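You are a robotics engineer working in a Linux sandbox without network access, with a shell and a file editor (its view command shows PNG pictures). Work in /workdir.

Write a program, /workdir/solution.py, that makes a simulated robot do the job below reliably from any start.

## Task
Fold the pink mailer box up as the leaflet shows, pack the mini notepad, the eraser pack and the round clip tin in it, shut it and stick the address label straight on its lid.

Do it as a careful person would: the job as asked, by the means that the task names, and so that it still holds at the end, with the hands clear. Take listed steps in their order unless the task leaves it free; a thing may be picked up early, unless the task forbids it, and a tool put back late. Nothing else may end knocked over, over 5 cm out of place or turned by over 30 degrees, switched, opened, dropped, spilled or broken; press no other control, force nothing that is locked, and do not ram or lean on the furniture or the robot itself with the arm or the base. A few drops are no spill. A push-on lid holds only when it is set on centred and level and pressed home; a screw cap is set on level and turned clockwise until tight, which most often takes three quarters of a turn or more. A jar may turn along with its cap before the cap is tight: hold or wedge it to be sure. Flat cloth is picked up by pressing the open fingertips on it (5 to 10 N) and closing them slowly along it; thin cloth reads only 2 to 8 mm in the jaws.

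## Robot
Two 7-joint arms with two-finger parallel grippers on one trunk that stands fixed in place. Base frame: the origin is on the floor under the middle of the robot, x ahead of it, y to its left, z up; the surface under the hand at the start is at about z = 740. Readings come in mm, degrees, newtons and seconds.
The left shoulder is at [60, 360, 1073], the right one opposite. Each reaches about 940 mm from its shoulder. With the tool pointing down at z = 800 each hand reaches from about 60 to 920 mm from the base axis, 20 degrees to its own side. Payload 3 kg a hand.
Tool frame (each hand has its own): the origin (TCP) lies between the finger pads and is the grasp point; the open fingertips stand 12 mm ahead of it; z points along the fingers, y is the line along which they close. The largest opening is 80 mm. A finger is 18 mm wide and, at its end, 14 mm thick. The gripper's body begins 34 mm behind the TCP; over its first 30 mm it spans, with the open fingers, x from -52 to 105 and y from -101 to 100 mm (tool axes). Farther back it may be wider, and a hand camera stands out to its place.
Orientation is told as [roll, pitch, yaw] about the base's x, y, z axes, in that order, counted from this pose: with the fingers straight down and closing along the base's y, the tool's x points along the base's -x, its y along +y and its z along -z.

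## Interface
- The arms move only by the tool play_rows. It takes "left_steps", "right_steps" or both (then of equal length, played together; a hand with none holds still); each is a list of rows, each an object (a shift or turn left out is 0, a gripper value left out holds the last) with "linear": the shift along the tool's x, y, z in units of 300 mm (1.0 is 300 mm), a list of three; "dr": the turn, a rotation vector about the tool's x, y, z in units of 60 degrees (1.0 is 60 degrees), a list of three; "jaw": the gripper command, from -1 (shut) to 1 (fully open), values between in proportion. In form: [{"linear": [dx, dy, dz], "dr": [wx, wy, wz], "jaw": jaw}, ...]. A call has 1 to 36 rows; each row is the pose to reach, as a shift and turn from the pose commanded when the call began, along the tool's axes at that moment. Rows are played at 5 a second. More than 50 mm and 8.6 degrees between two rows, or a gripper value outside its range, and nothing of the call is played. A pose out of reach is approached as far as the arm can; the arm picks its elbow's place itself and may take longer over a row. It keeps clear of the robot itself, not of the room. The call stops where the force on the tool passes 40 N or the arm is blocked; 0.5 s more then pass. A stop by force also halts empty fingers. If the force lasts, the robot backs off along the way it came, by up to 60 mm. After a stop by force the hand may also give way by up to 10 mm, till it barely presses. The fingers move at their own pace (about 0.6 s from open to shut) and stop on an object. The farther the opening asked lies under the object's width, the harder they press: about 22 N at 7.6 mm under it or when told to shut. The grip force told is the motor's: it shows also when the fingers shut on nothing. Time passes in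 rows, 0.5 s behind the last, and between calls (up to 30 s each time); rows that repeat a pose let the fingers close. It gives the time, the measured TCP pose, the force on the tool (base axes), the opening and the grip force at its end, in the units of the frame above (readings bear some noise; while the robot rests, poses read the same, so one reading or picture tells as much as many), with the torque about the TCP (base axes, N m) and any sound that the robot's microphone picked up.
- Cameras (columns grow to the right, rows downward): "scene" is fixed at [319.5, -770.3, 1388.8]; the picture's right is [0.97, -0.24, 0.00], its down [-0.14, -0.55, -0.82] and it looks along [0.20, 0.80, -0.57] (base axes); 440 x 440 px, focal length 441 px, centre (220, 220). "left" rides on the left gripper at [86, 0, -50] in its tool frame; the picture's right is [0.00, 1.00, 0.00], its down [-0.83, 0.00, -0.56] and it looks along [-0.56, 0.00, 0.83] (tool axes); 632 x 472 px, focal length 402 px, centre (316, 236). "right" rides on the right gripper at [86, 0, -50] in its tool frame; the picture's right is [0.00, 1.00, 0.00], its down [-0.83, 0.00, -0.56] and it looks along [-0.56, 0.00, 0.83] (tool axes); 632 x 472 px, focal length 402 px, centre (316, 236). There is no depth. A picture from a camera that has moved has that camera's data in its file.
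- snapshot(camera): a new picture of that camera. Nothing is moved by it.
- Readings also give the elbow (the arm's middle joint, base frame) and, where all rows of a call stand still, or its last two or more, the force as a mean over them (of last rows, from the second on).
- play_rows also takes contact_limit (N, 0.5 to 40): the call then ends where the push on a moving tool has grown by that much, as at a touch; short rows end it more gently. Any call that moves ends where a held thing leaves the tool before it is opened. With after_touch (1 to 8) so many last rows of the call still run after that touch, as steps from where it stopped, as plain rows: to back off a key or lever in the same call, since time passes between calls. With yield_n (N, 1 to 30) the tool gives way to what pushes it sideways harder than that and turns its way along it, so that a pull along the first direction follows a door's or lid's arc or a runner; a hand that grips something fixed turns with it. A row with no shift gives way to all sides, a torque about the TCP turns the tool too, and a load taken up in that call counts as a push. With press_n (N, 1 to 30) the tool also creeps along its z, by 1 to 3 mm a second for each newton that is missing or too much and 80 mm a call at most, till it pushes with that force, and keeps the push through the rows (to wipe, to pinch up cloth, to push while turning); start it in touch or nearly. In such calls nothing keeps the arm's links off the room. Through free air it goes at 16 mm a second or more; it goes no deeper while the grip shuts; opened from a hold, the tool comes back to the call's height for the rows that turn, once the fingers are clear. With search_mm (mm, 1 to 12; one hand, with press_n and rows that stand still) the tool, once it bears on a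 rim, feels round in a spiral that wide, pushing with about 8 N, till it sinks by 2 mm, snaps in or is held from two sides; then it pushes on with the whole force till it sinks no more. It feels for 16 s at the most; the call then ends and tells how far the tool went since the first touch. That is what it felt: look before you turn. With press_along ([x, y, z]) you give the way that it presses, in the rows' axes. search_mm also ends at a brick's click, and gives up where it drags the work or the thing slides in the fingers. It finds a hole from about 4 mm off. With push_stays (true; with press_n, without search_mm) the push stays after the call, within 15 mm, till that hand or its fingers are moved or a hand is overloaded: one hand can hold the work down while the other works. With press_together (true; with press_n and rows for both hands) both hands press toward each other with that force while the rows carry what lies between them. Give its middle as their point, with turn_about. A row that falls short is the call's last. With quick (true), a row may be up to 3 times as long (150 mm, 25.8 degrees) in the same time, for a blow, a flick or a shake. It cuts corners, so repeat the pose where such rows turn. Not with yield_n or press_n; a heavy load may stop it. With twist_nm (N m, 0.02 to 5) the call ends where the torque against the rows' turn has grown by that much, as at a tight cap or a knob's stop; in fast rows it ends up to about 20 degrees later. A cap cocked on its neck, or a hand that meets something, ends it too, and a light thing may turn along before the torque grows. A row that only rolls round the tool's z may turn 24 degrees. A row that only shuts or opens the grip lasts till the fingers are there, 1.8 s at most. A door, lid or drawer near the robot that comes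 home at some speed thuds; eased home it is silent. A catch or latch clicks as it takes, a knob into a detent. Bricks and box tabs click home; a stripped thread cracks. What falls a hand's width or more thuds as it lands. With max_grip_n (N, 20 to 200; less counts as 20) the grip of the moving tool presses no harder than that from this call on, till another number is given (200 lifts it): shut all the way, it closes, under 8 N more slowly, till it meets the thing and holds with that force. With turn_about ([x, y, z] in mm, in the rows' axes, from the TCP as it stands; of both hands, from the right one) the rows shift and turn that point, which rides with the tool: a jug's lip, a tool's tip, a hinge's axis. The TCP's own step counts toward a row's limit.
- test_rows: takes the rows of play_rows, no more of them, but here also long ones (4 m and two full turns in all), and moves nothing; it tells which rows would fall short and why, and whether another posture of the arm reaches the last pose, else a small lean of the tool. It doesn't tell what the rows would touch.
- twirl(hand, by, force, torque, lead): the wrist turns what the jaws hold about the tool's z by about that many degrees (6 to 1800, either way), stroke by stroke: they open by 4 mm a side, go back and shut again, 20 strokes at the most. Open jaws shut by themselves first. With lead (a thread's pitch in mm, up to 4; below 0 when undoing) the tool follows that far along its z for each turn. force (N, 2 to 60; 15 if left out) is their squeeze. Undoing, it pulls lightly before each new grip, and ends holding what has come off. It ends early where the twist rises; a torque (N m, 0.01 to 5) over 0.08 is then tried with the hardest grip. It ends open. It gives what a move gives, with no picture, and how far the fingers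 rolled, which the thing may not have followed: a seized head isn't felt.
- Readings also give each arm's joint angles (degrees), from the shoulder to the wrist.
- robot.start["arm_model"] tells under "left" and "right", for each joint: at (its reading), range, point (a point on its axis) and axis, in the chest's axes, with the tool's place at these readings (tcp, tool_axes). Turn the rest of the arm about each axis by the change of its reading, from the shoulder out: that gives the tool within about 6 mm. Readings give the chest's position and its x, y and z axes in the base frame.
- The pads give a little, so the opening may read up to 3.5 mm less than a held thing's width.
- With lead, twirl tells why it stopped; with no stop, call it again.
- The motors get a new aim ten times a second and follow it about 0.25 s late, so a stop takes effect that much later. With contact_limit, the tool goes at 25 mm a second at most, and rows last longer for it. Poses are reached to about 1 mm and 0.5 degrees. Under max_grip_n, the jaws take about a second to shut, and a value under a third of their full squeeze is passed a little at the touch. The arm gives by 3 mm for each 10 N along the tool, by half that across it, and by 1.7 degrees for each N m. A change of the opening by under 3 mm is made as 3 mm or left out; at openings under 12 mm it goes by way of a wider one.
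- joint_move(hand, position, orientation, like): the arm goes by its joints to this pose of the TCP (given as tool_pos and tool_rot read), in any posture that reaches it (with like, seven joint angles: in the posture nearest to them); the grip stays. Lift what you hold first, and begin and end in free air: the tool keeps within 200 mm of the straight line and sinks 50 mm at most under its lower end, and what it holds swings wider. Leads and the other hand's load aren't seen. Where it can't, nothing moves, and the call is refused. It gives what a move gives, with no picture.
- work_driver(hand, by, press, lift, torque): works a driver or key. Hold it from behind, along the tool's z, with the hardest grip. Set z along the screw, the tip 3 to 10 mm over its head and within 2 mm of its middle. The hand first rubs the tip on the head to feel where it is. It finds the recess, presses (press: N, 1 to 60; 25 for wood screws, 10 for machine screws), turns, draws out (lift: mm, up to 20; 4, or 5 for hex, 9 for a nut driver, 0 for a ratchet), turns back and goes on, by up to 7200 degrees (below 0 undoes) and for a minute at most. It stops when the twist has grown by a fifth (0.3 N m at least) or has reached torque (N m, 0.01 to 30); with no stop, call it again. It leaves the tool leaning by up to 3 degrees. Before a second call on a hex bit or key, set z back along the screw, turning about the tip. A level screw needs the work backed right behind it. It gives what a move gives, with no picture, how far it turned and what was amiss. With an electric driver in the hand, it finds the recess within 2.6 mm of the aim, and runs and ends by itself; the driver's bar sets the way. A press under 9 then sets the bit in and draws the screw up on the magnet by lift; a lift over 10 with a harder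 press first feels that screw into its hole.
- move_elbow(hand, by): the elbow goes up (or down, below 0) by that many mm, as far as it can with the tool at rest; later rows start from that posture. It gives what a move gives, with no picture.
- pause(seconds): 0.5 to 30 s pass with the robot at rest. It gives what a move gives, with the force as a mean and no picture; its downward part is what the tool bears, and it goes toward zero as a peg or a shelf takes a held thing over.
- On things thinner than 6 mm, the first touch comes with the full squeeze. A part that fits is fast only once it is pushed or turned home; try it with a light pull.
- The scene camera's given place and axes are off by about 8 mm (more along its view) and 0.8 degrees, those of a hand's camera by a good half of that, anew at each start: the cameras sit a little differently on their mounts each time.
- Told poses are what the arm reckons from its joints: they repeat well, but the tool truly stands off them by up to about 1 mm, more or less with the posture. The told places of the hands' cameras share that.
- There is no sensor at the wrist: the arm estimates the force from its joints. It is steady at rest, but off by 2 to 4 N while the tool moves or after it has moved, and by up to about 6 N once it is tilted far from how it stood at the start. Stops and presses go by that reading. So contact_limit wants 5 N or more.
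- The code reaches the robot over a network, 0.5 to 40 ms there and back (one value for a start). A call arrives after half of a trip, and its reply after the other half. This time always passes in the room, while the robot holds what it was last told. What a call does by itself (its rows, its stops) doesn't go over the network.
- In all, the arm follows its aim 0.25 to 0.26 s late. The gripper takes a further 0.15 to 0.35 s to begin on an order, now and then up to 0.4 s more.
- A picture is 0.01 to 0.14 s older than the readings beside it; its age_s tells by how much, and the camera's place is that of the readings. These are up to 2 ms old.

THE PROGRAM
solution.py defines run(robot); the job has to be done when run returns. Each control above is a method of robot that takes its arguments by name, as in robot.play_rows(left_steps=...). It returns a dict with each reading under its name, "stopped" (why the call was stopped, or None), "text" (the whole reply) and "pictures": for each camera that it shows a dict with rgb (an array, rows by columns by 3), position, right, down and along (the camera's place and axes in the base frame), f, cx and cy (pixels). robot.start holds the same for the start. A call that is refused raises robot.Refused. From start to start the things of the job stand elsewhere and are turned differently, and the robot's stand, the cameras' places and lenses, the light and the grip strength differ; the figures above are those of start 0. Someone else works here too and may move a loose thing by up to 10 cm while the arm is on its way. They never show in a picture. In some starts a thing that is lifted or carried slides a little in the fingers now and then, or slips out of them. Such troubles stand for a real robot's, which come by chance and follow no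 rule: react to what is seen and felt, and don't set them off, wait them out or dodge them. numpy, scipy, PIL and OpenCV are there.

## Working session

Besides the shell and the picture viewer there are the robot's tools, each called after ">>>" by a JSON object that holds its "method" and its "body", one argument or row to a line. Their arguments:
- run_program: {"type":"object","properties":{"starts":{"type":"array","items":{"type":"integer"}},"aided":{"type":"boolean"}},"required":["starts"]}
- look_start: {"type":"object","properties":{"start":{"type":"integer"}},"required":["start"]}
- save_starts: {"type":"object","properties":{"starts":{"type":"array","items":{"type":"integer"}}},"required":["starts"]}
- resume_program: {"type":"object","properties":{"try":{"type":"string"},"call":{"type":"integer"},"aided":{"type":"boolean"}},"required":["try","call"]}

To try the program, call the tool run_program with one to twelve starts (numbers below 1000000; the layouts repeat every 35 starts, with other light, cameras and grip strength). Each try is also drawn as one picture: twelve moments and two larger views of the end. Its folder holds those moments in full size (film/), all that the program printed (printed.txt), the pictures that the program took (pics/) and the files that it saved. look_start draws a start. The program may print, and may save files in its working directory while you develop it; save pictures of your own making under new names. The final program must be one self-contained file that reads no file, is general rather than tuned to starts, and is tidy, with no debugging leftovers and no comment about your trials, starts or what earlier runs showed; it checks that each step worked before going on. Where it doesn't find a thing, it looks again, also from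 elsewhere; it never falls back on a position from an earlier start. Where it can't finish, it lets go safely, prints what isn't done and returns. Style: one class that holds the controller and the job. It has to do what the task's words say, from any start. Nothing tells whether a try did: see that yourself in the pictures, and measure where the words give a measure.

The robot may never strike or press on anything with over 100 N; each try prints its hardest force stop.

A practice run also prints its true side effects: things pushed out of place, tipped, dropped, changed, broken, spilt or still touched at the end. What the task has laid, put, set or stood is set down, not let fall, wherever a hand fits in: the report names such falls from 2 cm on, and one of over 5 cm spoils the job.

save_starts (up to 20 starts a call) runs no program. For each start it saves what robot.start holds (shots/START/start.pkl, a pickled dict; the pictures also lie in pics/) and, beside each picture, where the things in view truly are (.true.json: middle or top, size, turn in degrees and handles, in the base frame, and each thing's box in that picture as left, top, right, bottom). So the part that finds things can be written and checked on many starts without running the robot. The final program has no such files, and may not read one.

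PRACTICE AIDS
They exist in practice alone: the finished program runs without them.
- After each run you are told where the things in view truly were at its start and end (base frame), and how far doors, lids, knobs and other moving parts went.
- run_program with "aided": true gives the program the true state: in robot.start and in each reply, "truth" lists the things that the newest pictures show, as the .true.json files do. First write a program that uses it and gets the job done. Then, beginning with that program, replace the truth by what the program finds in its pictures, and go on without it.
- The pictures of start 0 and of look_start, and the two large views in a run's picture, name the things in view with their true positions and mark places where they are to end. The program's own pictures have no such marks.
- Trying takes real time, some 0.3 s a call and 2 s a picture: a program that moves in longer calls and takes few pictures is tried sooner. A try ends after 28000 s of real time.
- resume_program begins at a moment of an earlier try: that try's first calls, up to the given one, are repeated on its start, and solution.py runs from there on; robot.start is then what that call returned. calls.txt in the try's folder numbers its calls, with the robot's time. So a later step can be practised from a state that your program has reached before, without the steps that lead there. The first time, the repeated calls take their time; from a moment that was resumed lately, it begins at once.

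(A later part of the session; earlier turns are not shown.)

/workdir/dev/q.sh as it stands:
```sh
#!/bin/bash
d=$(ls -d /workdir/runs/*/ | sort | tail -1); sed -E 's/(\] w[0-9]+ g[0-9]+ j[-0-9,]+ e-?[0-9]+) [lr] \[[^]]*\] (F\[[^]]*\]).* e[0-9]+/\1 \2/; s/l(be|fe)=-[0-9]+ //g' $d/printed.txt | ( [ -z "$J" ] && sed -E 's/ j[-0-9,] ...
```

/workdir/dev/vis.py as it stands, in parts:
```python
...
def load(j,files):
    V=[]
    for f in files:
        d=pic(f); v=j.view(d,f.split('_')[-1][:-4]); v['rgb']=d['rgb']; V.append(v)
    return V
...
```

```bash
cd /workdir; cat dev/lay.py dev/t4.py dev/vis.py; python dev/lay.py | cut -c1-200
```

```text
import json,glob,numpy as np
edge={0:337,1:450,2:307,3:360,4:313,5:393,6:383,7:377,8:393,9:397,10:393,11:337,12:353,13:337,14:397,15:290,16:400,17:313,18:350,19:427,20:357,21:367,22:387,23:383,24:283,25:0,26:390,27:380,28:383,29:327,30:403,31:443,32:470,33:437,34:337}
def things(s):
    T={}
    for f in glob.glob(f'/workdir/shots/{s}/pics/*.true.json'):
        for t in json.load(open(f))['things']: T[t['name']]=t
    return T
if __name__=='__main__':
  for s in range(35):
    T=things(s); b=T.get('pink mailer box')
    if not b: print(s,'?'); continue
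    h=(b['yaw']+90+180)%360-180; c=np.array(b['centre'][:2]); R=np.array([[np.cos(np.radians(h)),np.sin(np.radians(h))],[-np.sin(np.radians(h)),np.cos(np.radians(h))]])
    o=''
    for n in ('label feeder','mini notepad','eraser pack','round clip tin'):
        if n in T: o+=' %s(%4d,%4d)'%(n.split()[-1][:3],*(R@(np.array(T[n]['centre'][:2])-c)))
    print('%2d c(%3d,%4d) h%4d edge%3d tuck(%3d,%4d)'%(s,*c,h,edge[s],*(c+R.T@[297,0])),o)
from vis import *
import time
from lay import edge
NM={'notepad':'mini notepad','eraser pack':'eraser pack','tin':'round clip tin'}
def setup(s,run='075'):
    j=MailerJob(FakeRobot); V=load(j,files(f'{run}_start{s}')[:12]); j.box=np.array([560.,-30,0])
    j.search_box(V,np.arange(-260,261,20),np.arange(0,360,10)); j.search_box(V,np.arange(-18,19,6),np.arange(-9,10,3))
    sh=j.fit_box(V,{},calibrate=True)[0]
    j.things={n:j.find_thing(n,V) for n in THINGS}; j.label=j.find_label(V); j.map_table(V); return j,V,sh
if __name__=='__main__':
  ims=[]
  for s in (0,25,19,24,20,32):
    t=time.time(); j,V,sh=setup(s); T=things(s)
    tr=lambda n:np.r_[T[n]['centre'][:2],T[n]['yaw']+90]
    print(s,'%.2f'%sh,wrap(j.box-truebox(s)),*[wrap(j.things[n]-tr(m),180) for n,m in NM.items()],wrap(j.label-tr('address label')),np.array(j.edges).ravel(),edge[s],'%.1f'%(time.time()-t))
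    ims.append(np.clip(j.clutter[::-1,::-1]*3+40*(j.clutter[::-1,::-1]>0),0,255)*(1-.5*(j.inland(np.moveaxis(np.mgrid[0:1200:5,-800:800:5],0,-1))[::-1,::-1]<0)))
  cv2.imwrite('view/a.png',np.vstack([np.hstack(ims[:3]),np.hstack(ims[3:])]))
import sys,glob,json,re,cv2,numpy as np,pickle
sys.path.insert(0,'/workdir/dev'); np.set_printoptions(precision=1,suppress=True,linewidth=200)
from lay import things
src=''.join(open(f).read() for f in sorted(glob.glob('/workdir/src/[0-8]*.py')))
exec(compile(src,'src','exec'),globals())
class FakeRobot:
    start=pickle.load(open('/workdir/shots/0/start.pkl','rb'))
def pic(p):
    d=json.load(open(p[:-4]+'.json')); d['rgb']=cv2.imread(p)[:,:,::-1].copy(); return d
def load(j,files):
    V=[]
    for f in files:
        d=pic(f); v=j.view(d,f.split('_')[-1][:-4]); v['rgb']=d['rgb']; V.append(v)
    return V
def files(run): return sorted(f for f in glob.glob(f'/workdir/runs/{run}/pics/*.png') if re.search(r'\d_(left|right).png',f))
def truebox(s):
    t=things(s)['pink mailer box']; return np.array([*t['centre'][:2],wrap(t['yaw']+90)])
def draw(j,v,reach=4):
    im=v['rgb'][:,:,::-1].copy()
    for M,t,p in zip(*j.panel_frames(),PANELS.values()):
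        c=np.c_[p[3],np.full(len(p[3]),1.5)]@M.T+t; cv2.polylines(im,[np.round(j.project(v,c)*8).astype('i4')],True,(255,255,0),1,cv2.LINE_AA,3)
    for q in j.match_outline(v,reach)[3]: cv2.circle(im,tuple(np.round(q).astype(int).tolist()),1,(0,255,255),-1)
    return im
 0 c(461,  -8) h -10 edge337 tuck(753, -59)  fee( 263,-315) not( -60, 332) pac( 125, 219) tin( -95, 230)
 1 c(607, -60) h -27 edge450 tuck(871,-194)  fee( 237,-248) not( -19, 300) pac( 100, 346) tin(-134, 274)
 2 c(468,  29) h   7 edge307 tuck(762,  65)  not( 206, 243) pac(  97, 194) tin( 123, 304)
 3 c(527,-134) h -16 edge360 tuck(812,-215)  not(-167, 322) pac(  25, 343) tin(-176, 210)
 4 c(485,-124) h   7 edge313 tuck(779, -87)  fee( -80,-313) not(  50, 323) pac( 146, 192) tin( 164, 275)
 5 c(676, -78) h 157 edge393 tuck(402,  38)  not( 264,-193) pac( 138,-231) tin( 232,-309)
 6 c(519,-132) h -13 edge383 tuck(808,-198)  fee( 192,-318) not(-116, 296) pac( 129, 194) tin(  63, 330)
 7 c(524,  -4) h  -3 edge377 tuck(820, -19)  not(  40, 311) pac( 140, 283) tin( 296, 244)
 8 c(549,  32) h  -5 edge393 tuck(844,   6)  fee(  18,-366) not(-118, 216) pac( -11, 306) tin(  85, 263)
 9 c(622, -51) h  63 edge397 tuck(756, 213)  not( 125, 247) pac( 383, -27) tin( 253, 240)
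10 c(529, -13) h  34 edge393 tuck(775, 153)  fee( -82,-359) not( 163, 192) pac( 330, 108) tin( 242, 163)
11 c(472, -76) h -23 edge337 tuck(745,-192)  fee( 275,-238) not(-124, 200) pac( 131, 342) tin( -60, 282)
12 c(517,  -5) h  -6 edge353 tuck(812, -36)  fee(  13,-381) not( 168, 238) pac( 167, 343) tin( -56, 319)
13 c(487, -73) h -19 edge337 tuck(767,-169)  fee( 133,-394) not( 136, 224) pac( 114, 356) tin(-152, 249)
14 c(633, -19) h 130 edge397 tuck(442, 208)  fee(-155, 241) not( 315,-216) pac( 171,-325) tin( 258,-329)
15 c(444, -76) h  11 edge290 tuck(735, -19)  fee( 135,-278) not(  34, 360) pac( 138, 292) tin( 208, 254)
16 c(574, -11) h  -7 edge400 tuck(868, -47)  not(-121, 205) pac( 124, 224) tin( -26, 280)
17 c(435,-124) h  12 edge313 tuck(725, -62)  fee( 115,-301) not( -15, 305) pac( 347, 159) tin( 174, 240)
18 c(592,  18) h  90 edge350 tuck(592, 315)  fee(-344,  -8) not( 290, 142) pac( 308, -89) tin( 196, 208)
19 c(578, -87) h -14 edge427 tuck(866,-158)  not( -58, 298) pac( 117, 356) tin( 125, 220)
20 c(506,-133) h  24 edge357 tuck(777, -12)  fee(-143,-215) not(  29, 352) pac( 283, 296) tin( 171, 223)
21 c(501, -19) h -10 edge367 tuck(793, -70)  fee(  88,-346) not( -32, 304) pac( 149, 243) tin(  84, 321)
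22 c(576,  83) h   0 edge387 tuck(873,  83)  fee( -76,-414) not(-100, 301) pac(  22, 300) tin( 108, 192)
23 c(529,  17) h  -6 edge383 tuck(824, -14)  fee(  38,-325) not( 253, 348) pac( 124, 201) tin( -37, 288)
24 c(543, -48) h 130 edge283 tuck(352, 179)  fee(-165, 296) not( 378, -69) pac( 180,-274) tin( 301,-164)
25 c(585, -23) h  28 edge  0 tuck(847, 116)  not(-141, 217) pac( 141, 214) tin(  70, 321)
26 c(542, -19) h  -3 edge390 tuck(838, -34)  not( -98, 264) pac(  -7, 339) tin( 167, 357)
27 c(551, -53) h  -1 edge380 tuck(847, -58)  fee( -34,-342) not( -45, 328) pac(  95, 318) tin(-126, 314)
28 c(523,  52) h  12 edge383 tuck(813, 113)  fee( -58,-386) not(  16, 305) pac( 207, 259) tin( 326, 214)
29 c(553,-179) h  55 edge327 tuck(723,  64)  fee(-227,-130) not( 304, 280) pac( 256, 175) tin( 102, 228)
30 c(548, -22) h   7 edge403 tuck(842,  14)  fee( 133,-227) not(  41, 307) pac( 198, 241) tin( 149, 355)
31 c(558,-160) h  -8 edge443 tuck(852,-201)  not( -95, 227) pac( -19, 332) tin( 112, 318)
32 c(571, -13) h -15 edge470 tuck(857, -89)  not( 218, 320) pac(  60, 367) tin(-103, 310)
33 c(563,  59) h -18 edge437 tuck(845, -32)  fee( 195,-398) not(-108, 238) pac( 145, 308) tin( 143, 199)
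34 c(492, -92) h  -9 edge337 tuck(785,-138)  not(-119, 256) pac(  93, 300) tin( -90, 366)
```

```bash
cd /workdir && cat dev/arm.py dev/t5.py; ls start0/pics; nproc
```

```text
import numpy as np, pickle
from scipy.spatial.transform import Rotation as Rot
AM=pickle.load(open('/workdir/shots/0/start.pkl','rb'))['arm_model']
CH=np.array([0,0,1073.])
def rodr(a,t):
    K=np.array([[0,-a[2],a[1]],[a[2],0,-a[0]],[-a[1],a[0],0]]); return np.eye(3)+np.sin(t)*K+(1-np.cos(t))*K@K
def fk(h,q):
    m=AM[h]; R=np.eye(3); t=np.zeros(3); P=[];A=[]
    for i in range(7):
        p=np.array(m['point'][i]); a=np.array(m['axis'][i]); a/=np.linalg.norm(a)
        P.append(R@p+t+CH); A.append(R@a)
        Q=rodr(a,np.radians(q[i]-m['at'][i])); t=t+R@(p-Q@p); R=R@Q
    return R@m['tcp']+t+CH, R@np.array(m['tool_axes']).T, np.array(P), np.array(A)
def jac(p,P,A): return np.vstack([np.cross(A,p-P).T/300,A.T])
def ik(h,p,R,q,rest=None,it=30,gain=.0):
    q=np.array(q,float); lo,hi=np.array(AM[h]['range']).T
    for k in range(it):
        p0,Ra,P,A=fk(h,q); e=np.r_[(p-p0)/300,Rot.from_matrix(R@Ra.T).as_rotvec()]
        J=jac(p0,P,A); Ji=J.T@np.linalg.inv(J@J.T+1e-4*np.eye(6)); d=Ji@e
        if rest is not None: d+=gain*(np.eye(7)-Ji@J)@np.radians(rest-q)
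        d*=min(1,.3/max(abs(d).max(),1e-9)); q=np.clip(q+np.degrees(d),lo,hi)
        if abs(d).max()<1e-4: break
    return q,np.linalg.norm(e[:3])*300,np.degrees(np.linalg.norm(e[3:]))
def swivel(h,P):
    S=P[1]; a=P[5]-S; a/=np.linalg.norm(a); u=np.array([0,0,1.])-a*a[2]; u/=np.linalg.norm(u)
    v=np.cross(a,u)*(1 if h=='left' else -1); e=P[3]-S
    return np.degrees(np.arctan2(e@v,e@u))
def iks(h,p,R,psi,q,it=25):
    q=np.array(q,float)
    for k in range(it):
        p0,Ra,P,A=fk(h,q); s0=swivel(h,P)
        e=np.r_[(p-p0)/300,Rot.from_matrix(R@Ra.T).as_rotvec(),np.radians(psi-s0)*.5]
        g=np.zeros(7)
        for i in range(5):
            Pi=P.copy(); d=1e-3
            for m in(3,5):
                if m>i: Pi[m]=P[m]+d*np.cross(A[i],P[m]-P[i])
            g[i]=np.radians(swivel(h,Pi)-s0)/d*.5
        J=np.vstack([jac(p0,P,A),g]); d=np.linalg.solve(J.T@J+1e-4*np.eye(7),J.T@e)
        d*=min(1,.3/max(abs(d).max(),1e-9)); q+=np.degrees(d)
        if abs(d).max()<1e-3: break
    return q,np.linalg.norm(e[:3])*300
from vis import *
import arm
from lib1 import mat
lo,hi=np.array(arm.AM['right']['range']).T
def margin(p,R,psi):
    q=np.array([0,20,0,110,0,70,0.]); p0,R0_=mat(np.array([630,-400,930,0,0,0.])); q=arm.iks('right',p0,R0_,psi,q)[0]
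    rv=Rotation.from_matrix(R@R0_.T).as_rotvec()
    for k in np.linspace(0,1,5)[1:]: q,e=arm.iks('right',p0+(p-p0)*k,Rotation.from_rotvec(rv*k).as_matrix()@R0_,psi,q,8)
    m=np.minimum(q-lo,hi-q); return (m.min() if e<1 else -99),m.argmin()+1
if __name__=='__main__':
  print('fork lean35 (x of tip; y)')
  for y in(-160,-80,0,80):
    print(y,*['%d:%.0f/%d'%(x,*margin(*mat(np.array([x,y,735,90+h,-35*cos(h),-35*sin(h)])),psi)) for psi in(0,-30) for h in(0,) for x in(270,300,330,360)])
  O=[(35,0,1),(35,0,-1),(50,0,1),(50,0,-1),(45,40,1),(45,40,-1),(45,-40,1),(45,-40,-1)]
  print(O)
  for s in (0,2,4,12,13,20,22,24,27,28,8,25,19):
    t=things(s).get('address label')
    if not t: continue
    h=wrap(t['yaw']+90); o=[]
    for ta,ga,sg in O:
        R=rz(h)@mat(np.array([0,0,0,90*sg,ta-90,0]))[1]@turn((0,1,0),ga*sg); tip=np.r_[place(np.r_[t['centre'][:2],h],(-35,0)),815]
        o.append('/'.join('%3.0f'%margin(tip-12*R[:,2],R,psi)[0] for psi in(-30,0,30)))
    print('%2d'%s,t['centre'][:2],'%3d'%h,' |'.join(o))
000_left.json
000_left.png
000_right.json
000_right.png
000_scene.json
000_scene.png
2
```

View /workdir/start0/pics/000_scene.png

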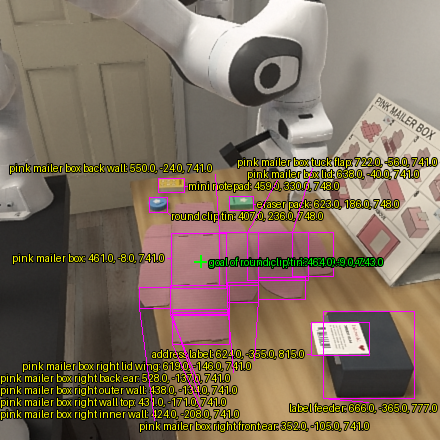

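```bash
cd /workdir && ls runs/073_start0 runs | tr '\n' ' ' | cut -c1-1500; echo; for d in runs/0[4-7]*_start0; do n=$(grep -c . $d/calls.txt); echo "$d $n $(grep -h swing $d/printed.txt | cut -c1-30 | tr '\n' ';') $(ls $d/*.py 2>/dev/null)"; done | cut -c1-200
```

```text
runs: 003_start0 004_start0 005_start26 006_start26 007_start26 008_start26 009_start26 010_start0 011_start0 012_start0 013_start0 014_start0 015_start0 016_start0 017_start0 018_start0 019_start0 020_start0 021_start16 022_start16 023_start0 024_start0 025_start0 026_start0 027_start0 028_start0 029_start0 030_start0 031_start0 032_start0 033_start0 034_start0 035_start0 036_start0 037_start0 038_start0 039_start0 040_start0 041_start0 042_start0 043_start0 044_start0 045_start0 046_start0 047_start0 048_start0 049_start0 050_start0 051_start0 052_start0 053_start0 054_start0 055_start0 056_start0 057_start0 058_start0 059_start0 060_start0 061_start0 062_start0 063_start0 064_start0 065_start0 066_start0 067_start0 068_start0 069_start0 070_start0 071_start0 072_start0 073_start0 074_start0 074_start26 074_start34 074_start7 075_start0 075_start19 075_start20 075_start24 075_start25 075_start32  runs/073_start0: calls.txt film film.png log.pkl pics printed.txt solution.py 

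runs/040_start0 131  runs/040_start0/solution.py
runs/041_start0 119  runs/041_start0/solution.py
runs/042_start0 190  runs/042_start0/solution.py
runs/043_start0 181  runs/043_start0/solution.py
runs/044_start0 203  runs/044_start0/solution.py
runs/045_start0 204  runs/045_start0/solution.py
runs/046_start0 142  runs/046_start0/solution.py
runs/047_start0 144  runs/047_start0/solution.py
runs/048_start0 198  runs/048_start0/solution.py
runs/049_start0 206  runs/049_start0/solution.py
runs/050_start0 175  runs/050_start0/solution.py
runs/051_start0 205  runs/051_start0/solution.py
runs/052_start0 201  runs/052_start0/solution.py
runs/053_start0 191  runs/053_start0/solution.py
runs/054_start0 207  runs/054_start0/solution.py
runs/055_start0 192  runs/055_start0/solution.py
runs/056_start0 229  runs/056_start0/solution.py
runs/057_start0 218  runs/057_start0/solution.py
runs/058_start0 206  runs/058_start0/solution.py
runs/059_start0 303  runs/059_start0/solution.py
runs/060_start0 218  runs/060_start0/solution.py
runs/061_start0 210  runs/061_start0/solution.py
runs/062_start0 215 351.9 swing right 70>3 [-70 -0; runs/062_start0/solution.py
runs/063_start0 310 351.9 swing right 70>3 [-72 -0;361.4 swing right 6>-31 [78 -3;373.8 swing left -37>61 [-68 -;395.1 swing left 53>61 [-92 -6; runs/063_start0/solution.py
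runs/064_start0 329 447.3 swing left 33>61 [-77 -6; runs/064_start0/solution.py
runs/065_start0 257     b.park('mini notepad',610,; runs/065_start0/solution.py
runs/066_start0 335 448.4 swing left 34>61 [-77 -6; runs/066_start0/solution.py
runs/067_start0 322 451.6 swing left 30>61 [-77 -6; runs/067_start0/solution.py
runs/068_start0 383 584.3 swing left 19>19 [-71 -1; runs/068_start0/solution.py
runs/069_start0 428 518.3 swing right -46>-0 [-0 -;520.4 swing right 0>0 [-1.2 13;528.9 swing left 57>-0 [0 -12.;530.2 swing left 0>0 [-1.5 13.;601.9 swing left -2>-2 [6.2 -1;603.2 swing left 2>2 [4.3
runs/070_start0 460  runs/070_start0/solution.py
runs/071_start0 464  runs/071_start0/solution.py
runs/072_start0 494 736.2 swing right -0>-23 [-63 ; runs/072_start0/solution.py
runs/073_start0 518  runs/073_start0/solution.py
runs/074_start0 26  runs/074_start0/solution.py
runs/075_start0 16  runs/075_start0/solution.py
```

```bash
cd /workdir && for n in 057 058 059 060 061 062 063 064 066 067 068 069 070; do d=runs/${n}_start0; echo "== $n $(head -c 200 $d/calls.txt | head -1 | cut -c1-60) first t: $(grep -m1 -oE '^[0-9.]+' $d/printed.txt)"; sed -n '/^def run/,$p' $d/solution.py | sed -n '4,$p' | grep -v except | cut -c1-620; done; tail -3 runs/073_start0/calls.txt
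```

```text
== 057 1 2.8 s play_rows first t: 324.0
        b.latch(-1)
== 058 1 2.8 s play_rows first t: 324.9
        b.latch(-1)
== 059 1 2.8 s play_rows first t: 349.9
        b.ridgehold(-1); b.ear(1,-1,150,.25); b.ear(1,1,150,.25); b.side(1)
== 060 1 2.8 s play_rows first t: 349.9
        b.ridgehold(-1); b.ear(1,-1,150,.25); b.ear(1,1,150,.25); b.side(1)
== 061 1 2.8 s play_rows first t: 349.9
        b.ridgehold(-1); b.go('left',b.W(-22,230,280,0,0,10)); b.posture('left',b.W(-40,230,280,0,0,10),[-45,-75,110,140,110,70,-12]); b.ear(1,-1,150,.25); b.ear(1,1,150,.25); b.side(1)
== 062 1 2.8 s play_rows first t: 351.9
        b.home('right'); b.ridgehold(-1); b.ear(1,-1,150,.25); b.ear(1,1,150,.25); b.side(1)
== 063 1 2.8 s play_rows first t: 351.9
        b.home('right'); b.go('right',b.W(-30,-300,250),b.W(-30,-250,130)); b.swing('right',-30); b.ridgehold(-1); b.ear(1,-1,150,.25); b.ear(1,1,150,.25); b.side(1)
== 064 1 2.8 s play_rows first t: 424.7
        b.park('round clip tin',700,300); b.park('mini notepad',610,330); b.go('left',b.W(-10,280,130)); b.swing('left',65); b.side(1)
== 066 1 2.8 s play_rows first t: 436.4
        b.go('left',[480,330,900,0,0,0]); b.park('mini notepad',610,330); b.go('left',b.W(-10,280,130)); b.swing('left',65); b.side(1)
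== 067 1 2.8 s play_rows first t: 438.9
        b.go('left',[480,330,900,0,0,0]); b.park('mini notepad',610,330); b.go('left',b.W(-10,280,130)); b.swing('left',65); b.side(1)
== 068 1 2.8 s play_rows first t: 521.4
        b.pack('mini notepad',0,34); b.pack('eraser pack',27,-33,90,14,8); b.pack('round clip tin',-22,-33); b.go('left',b.W(-20,260,140)); b.swing('left',15); b.ridgehold(-1); b.go('left',b.S(1,80,220,140)); b.wing(1); b.unwing(1); b.ridgepress(1); b.go('right',b.W(-15,-118,90),b.W(-15,-260,140)); b.swing('right',15); b.go('right',b.S(-1,80,220,140)); b.wing(-1); b.tuck(); b.unwing(-1); b.ridgepress(-1); b.shut()
== 069 1 2.8 s play_rows first t: 518.3
        b.rest('right',0); b.rest('left',0); b.pack('mini notepad',0,34); b.pack('eraser pack',27,-33,90,14,8); b.pack('round clip tin',-22,-33); b.rest('left',10); b.go('right',b.W(-30,-290,150)); b.ridgehold(-1); b.go('left',b.W(80,290,170),b.S(1,80,220,140)); b.wing(1); b.unwing(1); b.ridgepress(1); b.go('right',b.W(-15,-118,90)); b.rest('right',10); b.go('right',b.W(80,-290,190),b.S(-1,80,220,150)); b.wing(-1); b.tuck(); b.unwing(-1); b.ridgepress(-1); b.shut()
== 070 1 2.8 s play_rows first t: 619.6
        b.go('left',b.W(80,290,170),b.S(1,80,220,140)); b.wing(1); b.unwing(1); b.ridgepress(1); b.go('right',b.W(-15,-108,90)); b.go('right',b.W(-15,-290,150),b.W(80,-290,190),b.S(-1,80,220,150)); b.wing(-1); b.tuck(); b.unwing(-1); b.ridgepress(-1); b.shut()
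516 774.4 s play_rows
517 774.4 s snapshot
518 774.4 s snapshot
```

```bash
cd /workdir && grep -l "Fk" runs/*/solution.py | tr '\n' ' '; for f in $(grep -l "Fk" runs/*/solution.py | tail -2); do echo "== $f"; sed -n '/^def run/,$p' $f | cut -c1-260; cut -c1-150 $(dirname $f)/printed.txt | sed -E 's/ j[-0-9,]+ e[0-9]+//g' | head -24; done
```

```text
runs/014_start0/solution.py runs/018_start0/solution.py runs/019_start0/solution.py runs/020_start0/solution.py == runs/019_start0/solution.py
def run(robot):
    b=B(robot); b.snap(); b.truebox(); W=b.W; h='right'
    def fw():
        for c in ('scene','right','left'):
            if 'pink mailer box front wall' in b.truth(): return b.truth()['pink mailer box front wall']['now']
            b.snap(c)
    def Fk(t,rho,r,g,dz=0):
        P=np.array([-56.5-r*cos(t)+1.5*sin(t),1.5+r*sin(t)+1.5*cos(t)])+g/2*np.array([-cos(rho),-sin(rho)])
        return W(P[0],-30,P[1]+.5+dz,90,-rho,0)
    def G(t,rho,r): f=90-rho-t; return max(3,(68.8-r)*sin(f)+3*cos(f)-5)
    t0=fw(); print(t0)
    for k,(rho,r,end,wait) in enumerate(((35,26,90,0),(35,28,105,0),(35,28,120,0),(30,28,120,5),(25,28,130,0))):
        rho=min(rho,90-t0)
        g=G(t0,rho,r)
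        up=np.r_[-sin(rho),0,cos(rho),0,0,0]
        b.go(h,Fk(t0,rho,r,g+10)+50*up,jaw=g+25)
        b.go(h,Fk(t0,rho,r,g+10),step=15,hold=1)
        b.go(h,Fk(90-rho,rho,r,3,-1),jaw=0,step=3,hold=3); fw(); b.show('shut',h)
        b.go(h,*[Fk(t,90-t,r,3,-2) for t in np.linspace(90-rho,end,8)[1:]],hold=2+5*wait); fw(); b.show('to %.0f'%end,h)
        if b.last['stopped']: return
        b.go(h,*[Fk(t,90-t,r,3,0) for t in np.linspace(end,end-35,6)[1:]],hold=1); b.show('back',h)
        b.go(h,b.cmd[h],jaw=50,hold=2)
        q=b.cmd[h]; b.go(h,q-55*np.r_[mat(q)[1][:,2],0,0,0]); b.snap(); t0=fw(); b.show('free',h)
        b.last=robot.pause(seconds=3); b.show('wait',h)
        b.snap(); b.truebox()
22.8
34.4 shut r [-72 -29.4 23.4 90 -35 0] F[-1.5 2.0 3.5] w3 g22 fw=53 box[430 -3.0 741],-10,0
36.7 to 90 r [-56 -29.4 29.1 90 -0.4 0] F[-4.3 1.3 7.2] w3 g22 fw=89 box[430 -3.0 741],-10,0
39.1 back r [-71 -29.9 24.0 90 -35 -0] F[2.2 1.2 2.2] w3 g22 fw=54 box[430 -4.0 742],-10,0
41.7 free r [-103 -29.8 69 90 -35 0] F[2.5 2.2 -0] w50 g0 fw=44 box[430 -4.0 742],-11,0
45.3 wait r [-103 -29.8 68 90 -35 0] F[2.2 2.1 0] w50 g0 fw=44 box[430 -4.0 742],-11,0
50.0 shut r [-73 -29.2 24.5 90 -35 0] F[0.5 1.4 2.0] w3 g22 fw=54 box[431 -4.0 741],-11,0
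53.7 to 105 r [-49 -29.5 29.0 90 14.8 0] F[-3.9 -0.5 6.1] w3 g22 fw=105 box[431 -4.0 741],-11,0
56.1 back r [-66 -29.8 28.4 90 -20.3 0] F[-0 0.7 -1.0] w3 g22 fw=70 box[430 -5.0 742],-11,0
58.7 free r [-85 -29.8 80 90 -20.0 0] F[-0.7 3.0 -1.0] w50 g0 fw=52 box[430 -5.0 742],-11,0
62.3 wait r [-85 -29.8 80 90 -20.0 0] F[-1.5 3.0 -0.9] w50 g0 fw=52 box[430 -5.0 742],-11,0
66.5 shut r [-73 -29.5 24.3 90 -35 0] F[-0.7 1.2 1.0] w3 g22 fw=55 box[430 -5.0 742],-11,0
70.3 to 120 r [-42 -29.7 25.9 90 29.8 -0] F[-0.7 -0 7.0] w3 g22 fw=120 box[431 -5.0 741],-11,0
72.6 back r [-59 -29.3 30 90 -5.0 0] F[0 1.2 0.3] w3 g22 fw=85 box[430 -5.0 742],-11,0
75.5 free r [-63 -31 84 90 -5.1 0] F[-0.4 0.5 -0.7] w50 g0 fw=61 box[433 -6.0 742],-11,0
79.0 wait r [-64 -30 84 90 -5.1 0] F[-1.7 0.7 -0] w50 g0 fw=61 box[433 -6.0 742],-11,0
83.5 shut r [-70 -29.9 25.6 90 -29.2 -0] F[-1.1 0.9 2.2] w3 g22 fw=61 box[433 -6.0 741],-11,0
92.7 to 120 r [-42 -29.9 25.6 90 30.0 -0] F[-1.8 1.2 3.7] w3 g22 fw=120 box[434 -6.0 741],-11,0
95.1 back r [-59 -29.6 30 90 -5.1 -0] F[-0.8 2.3 0.3] w3 g22 fw=84 box[433 -6.0 742],-11,0
97.9 free r [-63 -30 84 90 -5.1 -0] F[-0.8 2.1 -0.9] w50 g0 fw=70 box[433 -6.0 742],-11,0
101.5 wait r [-64 -29.8 84 90 -5.2 -0] F[-0.9 1.4 0] w50 g0 fw=70 box[433 -6.0 742],-11,0
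105.7 shut r [-66 -29.7 27.6 90 -20.6 0] F[0.5 1.5 1.0] w3 g23 fw=69 box[433 -6.0 742],-11,0
109.5 to 130 r [-37 -29.4 24.5 90 39 -0.4] F[-2.9 -0.4 9.0] w3 g22 fw=128 box[435 -6.0 742],-11,1
111.6 back r [-54 -29.7 30 90 4.9 -0] F[-1.3 -0.3 0.4] w3 g22 fw=94 box[433 -6.0 742],-11,0
== runs/020_start0/solution.py
def run(robot):
    b=B(robot); b.snap(); b.truebox(); W=b.W; h='right'
    def fw():
        for c in ('scene','right','left'):
            if 'pink mailer box front wall' in b.truth(): return b.truth()['pink mailer box front wall']['now']
            b.snap(c)
    def Fk(t,rho,r,g,dz=0):
        P=np.array([-56.5-r*cos(t)+1.5*sin(t),1.5+r*sin(t)+1.5*cos(t)])+g/2*np.array([-cos(rho),-sin(rho)])
        return W(P[0],-30,P[1]+.5+dz,90,-rho,0)
    t0=fw(); print(t0); r=28; rho=90-t0
    up=np.r_[-sin(rho),0,cos(rho),0,0,0]
    b.go(h,Fk(t0,rho,r,13)+50*up,jaw=28); b.go(h,Fk(t0,rho,r,13),step=15,hold=1)
    b.go(h,Fk(90-rho,rho,r,3,-1),jaw=0,step=3,hold=3)
    b.go(h,*[Fk(t,90-t,r,3,-2) for t in np.linspace(90-rho,120,8)[1:]],hold=1); fw(); b.show('120',h); print(b.last['right_wrist_torque'])
    for k in range(4):
        b.last=robot.pause(seconds=7); print(b.last['t'],b.last['right_wrist_torque'],b.last['right_wrist_force'])
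    b.go(h,*[Fk(t,90-t,r,3,0) for t in np.linspace(120,85,6)[1:]],hold=1); b.show('back',h)
    b.go(h,b.cmd[h],jaw=50,hold=2)
    q=b.cmd[h]; b.go(h,q-65*np.r_[mat(q)[1][:,2],0,0,0]); b.snap(); t0=fw(); b.show('free',h); b.truebox()
    b.go2({'left':[W(170,70,100,-90,0,10),W(170,70,10,-90,0,10)],h:[W(-110,-40,110,0,0,-10),W(-110,-40,55,0,0,-10)]},jaw={'left':70,h:0})
    b.go('left',W(170,70,-1.5,-90,0,10),step=4); b.show('hold','left')
    def P(t,r=52): return W(-56.5-r*cos(t)-1.5*sin(t)-9,-40,1.5+r*sin(t)-1.5*cos(t)+3,0,0,-10)
    for end,wait in ((150,0),(165,0),(178,0),(178,5)):
        b.go(h,*[P(t) for t in np.linspace(70,end,12)],hold=1+5*wait); fw(); b.show('to %d'%end,h,'left')
        b.go(h,*[P(t) for t in np.linspace(end,70,8)[1:]]); b.snap(); fw(); b.show('free',h)
        b.last=robot.pause(seconds=3); b.snap(); fw(); b.show('wait',h)
72.0
124.6 120 r [-42 -30 25.8 90 30 0] F[-2.5 1.2 6.0] w3 g22 fw=120 box[436 -7.0 741],-11,0
[-0.49, -0.31, 0.6]
132.1 [-0.51, -0.3, 0.61] [-2.3, 1.9, 6.4]
139.7 [-0.44, -0.34, 0.56] [-2.4, 2.0, 6.3]
147.2 [-0.38, -0.34, 0.47] [-3.1, 1.8, 4.3]
154.7 [-0.36, -0.34, 0.48] [-3.2, 1.8, 4.3]
157.1 back r [-58 -29.6 30 90 -5.0 0] F[-1.1 1.7 -0.6] w3 g23 fw=85 box[437 -7.0 742],-11,0
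159.9 free r [-64 -30 95 90 -4.8 0] F[-0.9 1.4 -1.1] w50 g0 fw=72 box[437 -7.0 742],-11,0
165.4 hold l [171 70 4.4 -90 -0 10.1] F[-4.4 1.7 11.0] w70 g1 fw=72 box[437 -7.0 742],-11,0
168.6 to 150 r [-23.4 -40 36 -0 0.3 -10.0] F[-10.6 0.7 10.4] w0 g18 l [172 71 4.7 -90 -0 10.1] F[2.0 1.6 8.8] w70 g0 fw=141 lfe=-6 rfe=-6 box[439 -8.0
170.5 free r [-85 -40 53 -0 0 -10.1] F[0 1.5 -0.4] w0 g17 fw=77 box[439 -8.0 742],-11,0
174.1 wait r [-85 -40 53 -0 0.3 -10.1] F[0 1.5 -0] w0 g18 fw=76 box[439 -8.0 742],-11,0
   | stopped in row 13 (right hand): the force on the tool passed its limit at 45 N (the readings are from after the stop); the commanded pose is now 
177.2 to 165 r [-20.0 -40 37 -0 -0.4 -10.1] F[-3.1 0.7 4.3] w2 g0 l [173 70 4.9 -90 -0 10.1] F[1.0 0 -0.3] w70 g0 fw=138 lfe=-4 rfe=-4 box[445 -11.0 7
179.2 free r [-85 -40 51 -0 0 -10.1] F[0 1.5 -0.9] w0 g0 fw=79 box[446 -11.0 742],-9,0
182.7 wait r [-85 -40 50 -0 0 -10.1] F[-0 1.6 -0.9] w0 g0 fw=79 box[446 -11.0 742],-9,0
   | stopped in row 12 (right hand): the force on the tool passed its limit at 47 N (the readings are from after the stop); the commanded pose is now 
185.6 to 178 r [-18.6 -40 34 0 -0.4 -10.0] F[-1.3 1.5 5.1] w0 g0 l [173 71 4.8 -90 -0 10.1] F[0.7 1.7 1.7] w70 g0 fw=136 rfe=-2 box[451 -13.0 741],-9,
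187.5 free r [-85 -40 50 0 0 -10.1] F[-1.1 1.0 -0.8] w0 g0 fw=79 box[451 -13.0 742],-8,0
191.1 wait r [-85 -40 50 0 0 -10.1] F[-1.0 0.9 -0.8] w0 g0 fw=79 box[451 -13.0 742],-8,0
   | stopped in row 13 (right hand): the force on the tool passed its limit at 51 N (the readings are from after the stop); the commanded pose is now 
194.1 to 178 r [-16.9 -39 28.5 0 -0.6 -10.0] F[-2.5 0 5.2] w0 g0 l [173 71 4.8 -90 0 10.1] F[-0 1.7 2.0] w70 g0 fw=136 box[457 -16.0 741],-7,0
196.0 free r [-85 -39 51 0 0 -10.1] F[-0.9 0.9 1.0] w0 g0 fw=80 box[459 -17.0 742],-6,0
```

```bash
cd /workdir && sed -n '/^def run/,$p' runs/018_start0/solution.py | cut -c1-230; cut -c1-130 runs/018_start0/printed.txt | sed -E 's/ j[-0-9,]+ e[0-9]+//g' | head -12; grep -h "the commanded pose is now" runs/020_start0/printed.txt | head -1; python - <<'E'
import pickle,glob
seen=set()
for f in sorted(glob.glob('/workdir/runs/*/log.pkl')):
    try: L=pickle.load(open(f,'rb'))
    except Exception: continue
    for r in L:
        if r.get('stopped'):
            import re
            k=re.sub(r'[\d.]+','N',r['stopped']).replace('left hand','H').replace('right hand','H')
            if k not in seen: seen.add(k); print('S:',r['stopped'][:420])
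        for l in r['text'].split('\n'):
            if 'reach' in l or 'leant' in l or 'heard' in l:
                k=re.sub(r'[\d.]+','N',l).replace('left','H').replace('right','H')[:60]
                if k not in seen: seen.add(k); print('T:',l[:260])
print([k for k in r if k not in('text',)])
E
```

```text
def run(robot):
    b=B(robot); b.truebox(); W=b.W; h='right'
    b.go(h,W(318,0,150,0),W(318,0,15,0),jaw=80)
    b.go(h,W(318,0,1.8,0),W(276,0,1.8,0),step=8,hold=1); b.show('push',h)
    b.go(h,W(280,0,60,0),W(0,-30,100,90)); b.snap(); b.truebox(); b.show('free',h)
    def Fk(t,rho,r,g,dz=0):
        P=np.array([-56.5-r*cos(t)+1.5*sin(t),1.5+r*sin(t)+1.5*cos(t)])+g/2*np.array([-cos(rho),-sin(rho)])
        return W(P[0],-30,P[1]+.5+dz,90,-rho,0)
    def G(t,rho,r): f=90-rho-t; return (68.8-r)*sin(f)+3*cos(f)
    t0=0
    for k,(rho,r) in enumerate(((30,6),(30,22),(25,30),(20,30))):
        if k>=2: rho=90-t0
        g=G(t0,rho,r)
        up=np.r_[-sin(rho),0,cos(rho),0,0,0]
        b.go(h,Fk(t0,rho,r,g+20)+50*up,jaw=g+20)
        b.go(h,Fk(t0,rho,r,g+20,3 if k==0 else 0),step=15,hold=1); b.show('in',h)
        b.go(h,Fk(t0,rho,r,g,3 if k==0 else 0),jaw=max(0,g),step=3,hold=2); b.show('shut',h)
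        b.go(h,Fk(t0,rho,r,g,-6 if k==0 else -2),step=3,hold=1); b.show('press',h)
        b.go(h,b.cmd[h],jaw=max(0,g-3.5),hold=2); b.show('tight',h)
        for d0,d1 in((0,15),(15,30),(30,45),(45,rho+30)) if k==0 else ((0,rho+5),(rho+5,rho+30)):
            b.go(h,*[Fk(t0+d,rho-d,r,g,-6 if k==0 else -2) for d in np.linspace(d0,d1,5)[1:]],hold=2); b.snap(); b.show('to %.0f'%(t0+d1),h)
            if b.last['stopped']: return
        d=d1-30
        b.go(h,*[Fk(t0+e,rho-e,r,g,-1) for e in np.linspace(d1,d,6)[1:]],hold=1); b.show('back',h)
        b.go(h,b.cmd[h]+[0,0,5,0,0,0],hold=1)
        b.go(h,b.cmd[h]+[-5,0,0,0,0,0],jaw=g+25,hold=2)
        b.go(h,b.cmd[h]+[0,0,55,0,0,0]); b.snap(); b.show('free',h)
        b.truebox(); t0=b.truth()['pink mailer box front wall']['now']
        if t0<10: return
5.1 push r [276 0 2.2 0 -0 -0] F[-1.7 1.9 0.4] w80 g0 box[430 -3.0 742],-10,0
8.7 free r [32 -30 101 90 -0 -0] F[-1.4 1.8 0] w80 g0 box[430 -3.0 742],-10,0
11.8 in r [-95 -30 -12.1 90 -29.9 -0] F[-0.7 1.7 -1.4] w76 g0 box[430 -3.0 742],-10,0
13.5 shut r [-86 -30 -6.8 90 -29.9 -0] F[-0.4 1.1 -0] w56 g0 box[429 -2.0 742],-10,0
14.8 press r [-86 -29.7 -11.7 90 -31 -0] F[-2.8 -2.4 12.7] w57 g2 box[429 -2.0 742],-10,0
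16.2 tight r [-85 -29.7 -11.3 90 -31 -0] F[0 -3.0 14.5] w54 g5 box[429 -2.0 742],-10,0
17.9 to 15 r [-88 -29.5 -4.1 90 -15.8 -0] F[-1.3 -3.2 11.0] w54 g3 fw=5 box[429 -2.0 742],-10,0
19.7 to 30 r [-88 -29.2 4.0 90 -0.8 -0] F[-1.4 -1.9 7.1] w54 g3 fw=20 box[429 -2.0 741],-10,0
21.4 to 45 r [-86 -29.2 12.0 90 13.9 -0] F[-4.2 -0.5 9.0] w52 g1 fw=36 box[429 -2.0 741],-10,0
23.2 to 60 r [-82 -29.2 20.7 90 29.0 -0] F[-3.0 -0 15.6] w51 g0 fw=52 box[429 -2.0 741],-10,0
25.0 back r [-89 -29.9 5.7 90 0 0] F[-0.6 1.6 -0.4] w52 g0 fw=23 box[429 -3.0 742],-10,0
27.9 free r [-93 -31 66 90 0 0] F[-0.3 1.8 -1.2] w80 g0 fw=23 box[429 -3.0 742],-10,0
   | stopped in row 13 (right hand): the force on the tool passed its limit at 45 N (the readings are from after the stop); the commanded pose is now the measured one
S: stopped in row 2 (right hand): the force on the tool passed its limit at 40 N (the readings are from after the stop); the commanded pose is now the measured one
T: right hand out of reach, approached as far as the arm can: row 10 (row 10: the arm is stretched; short by 15.0 mm and 2.0 degrees)
S: stopped in row 6 (right hand): the held thing left the tool; the commanded pose is now the measured one
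S: stopped in row 11 (right hand): the force on the tool changed by as much as was asked; the commanded pose now lies on the row's line, as far along as the tool got
S: stopped in row 11 (right hand): the arm was blocked (forearm on something outside); the commanded pose is now the measured one
T: the right forearm leant on something, up to 39 N
S: stopped in row 9 (right hand): the force on the tool passed its limit at 42 N (the readings are from after the stop) (hand on the other arm); the commanded pose is now the measured one
T: the left wrist leant on something, up to 11 N
T: heard: click, click
['stopped', 't', 'left_tool_pos', 'left_tool_rot', 'left_wrist_force', 'left_wrist_torque', 'left_width', 'left_grasp_force', 'left_joint angles', 'left_elbow', 'right_tool_pos', 'right_tool_rot', 'right_wrist_force', 'right_wrist_torque', 'right_width', 'right_grasp_force', 'right_joint angles', 'right_elbow', "left joints allow a turn about the tool's z of", "right joints allow a turn about the tool's z of", 'chest position', 'chest axes', 'truth']
```

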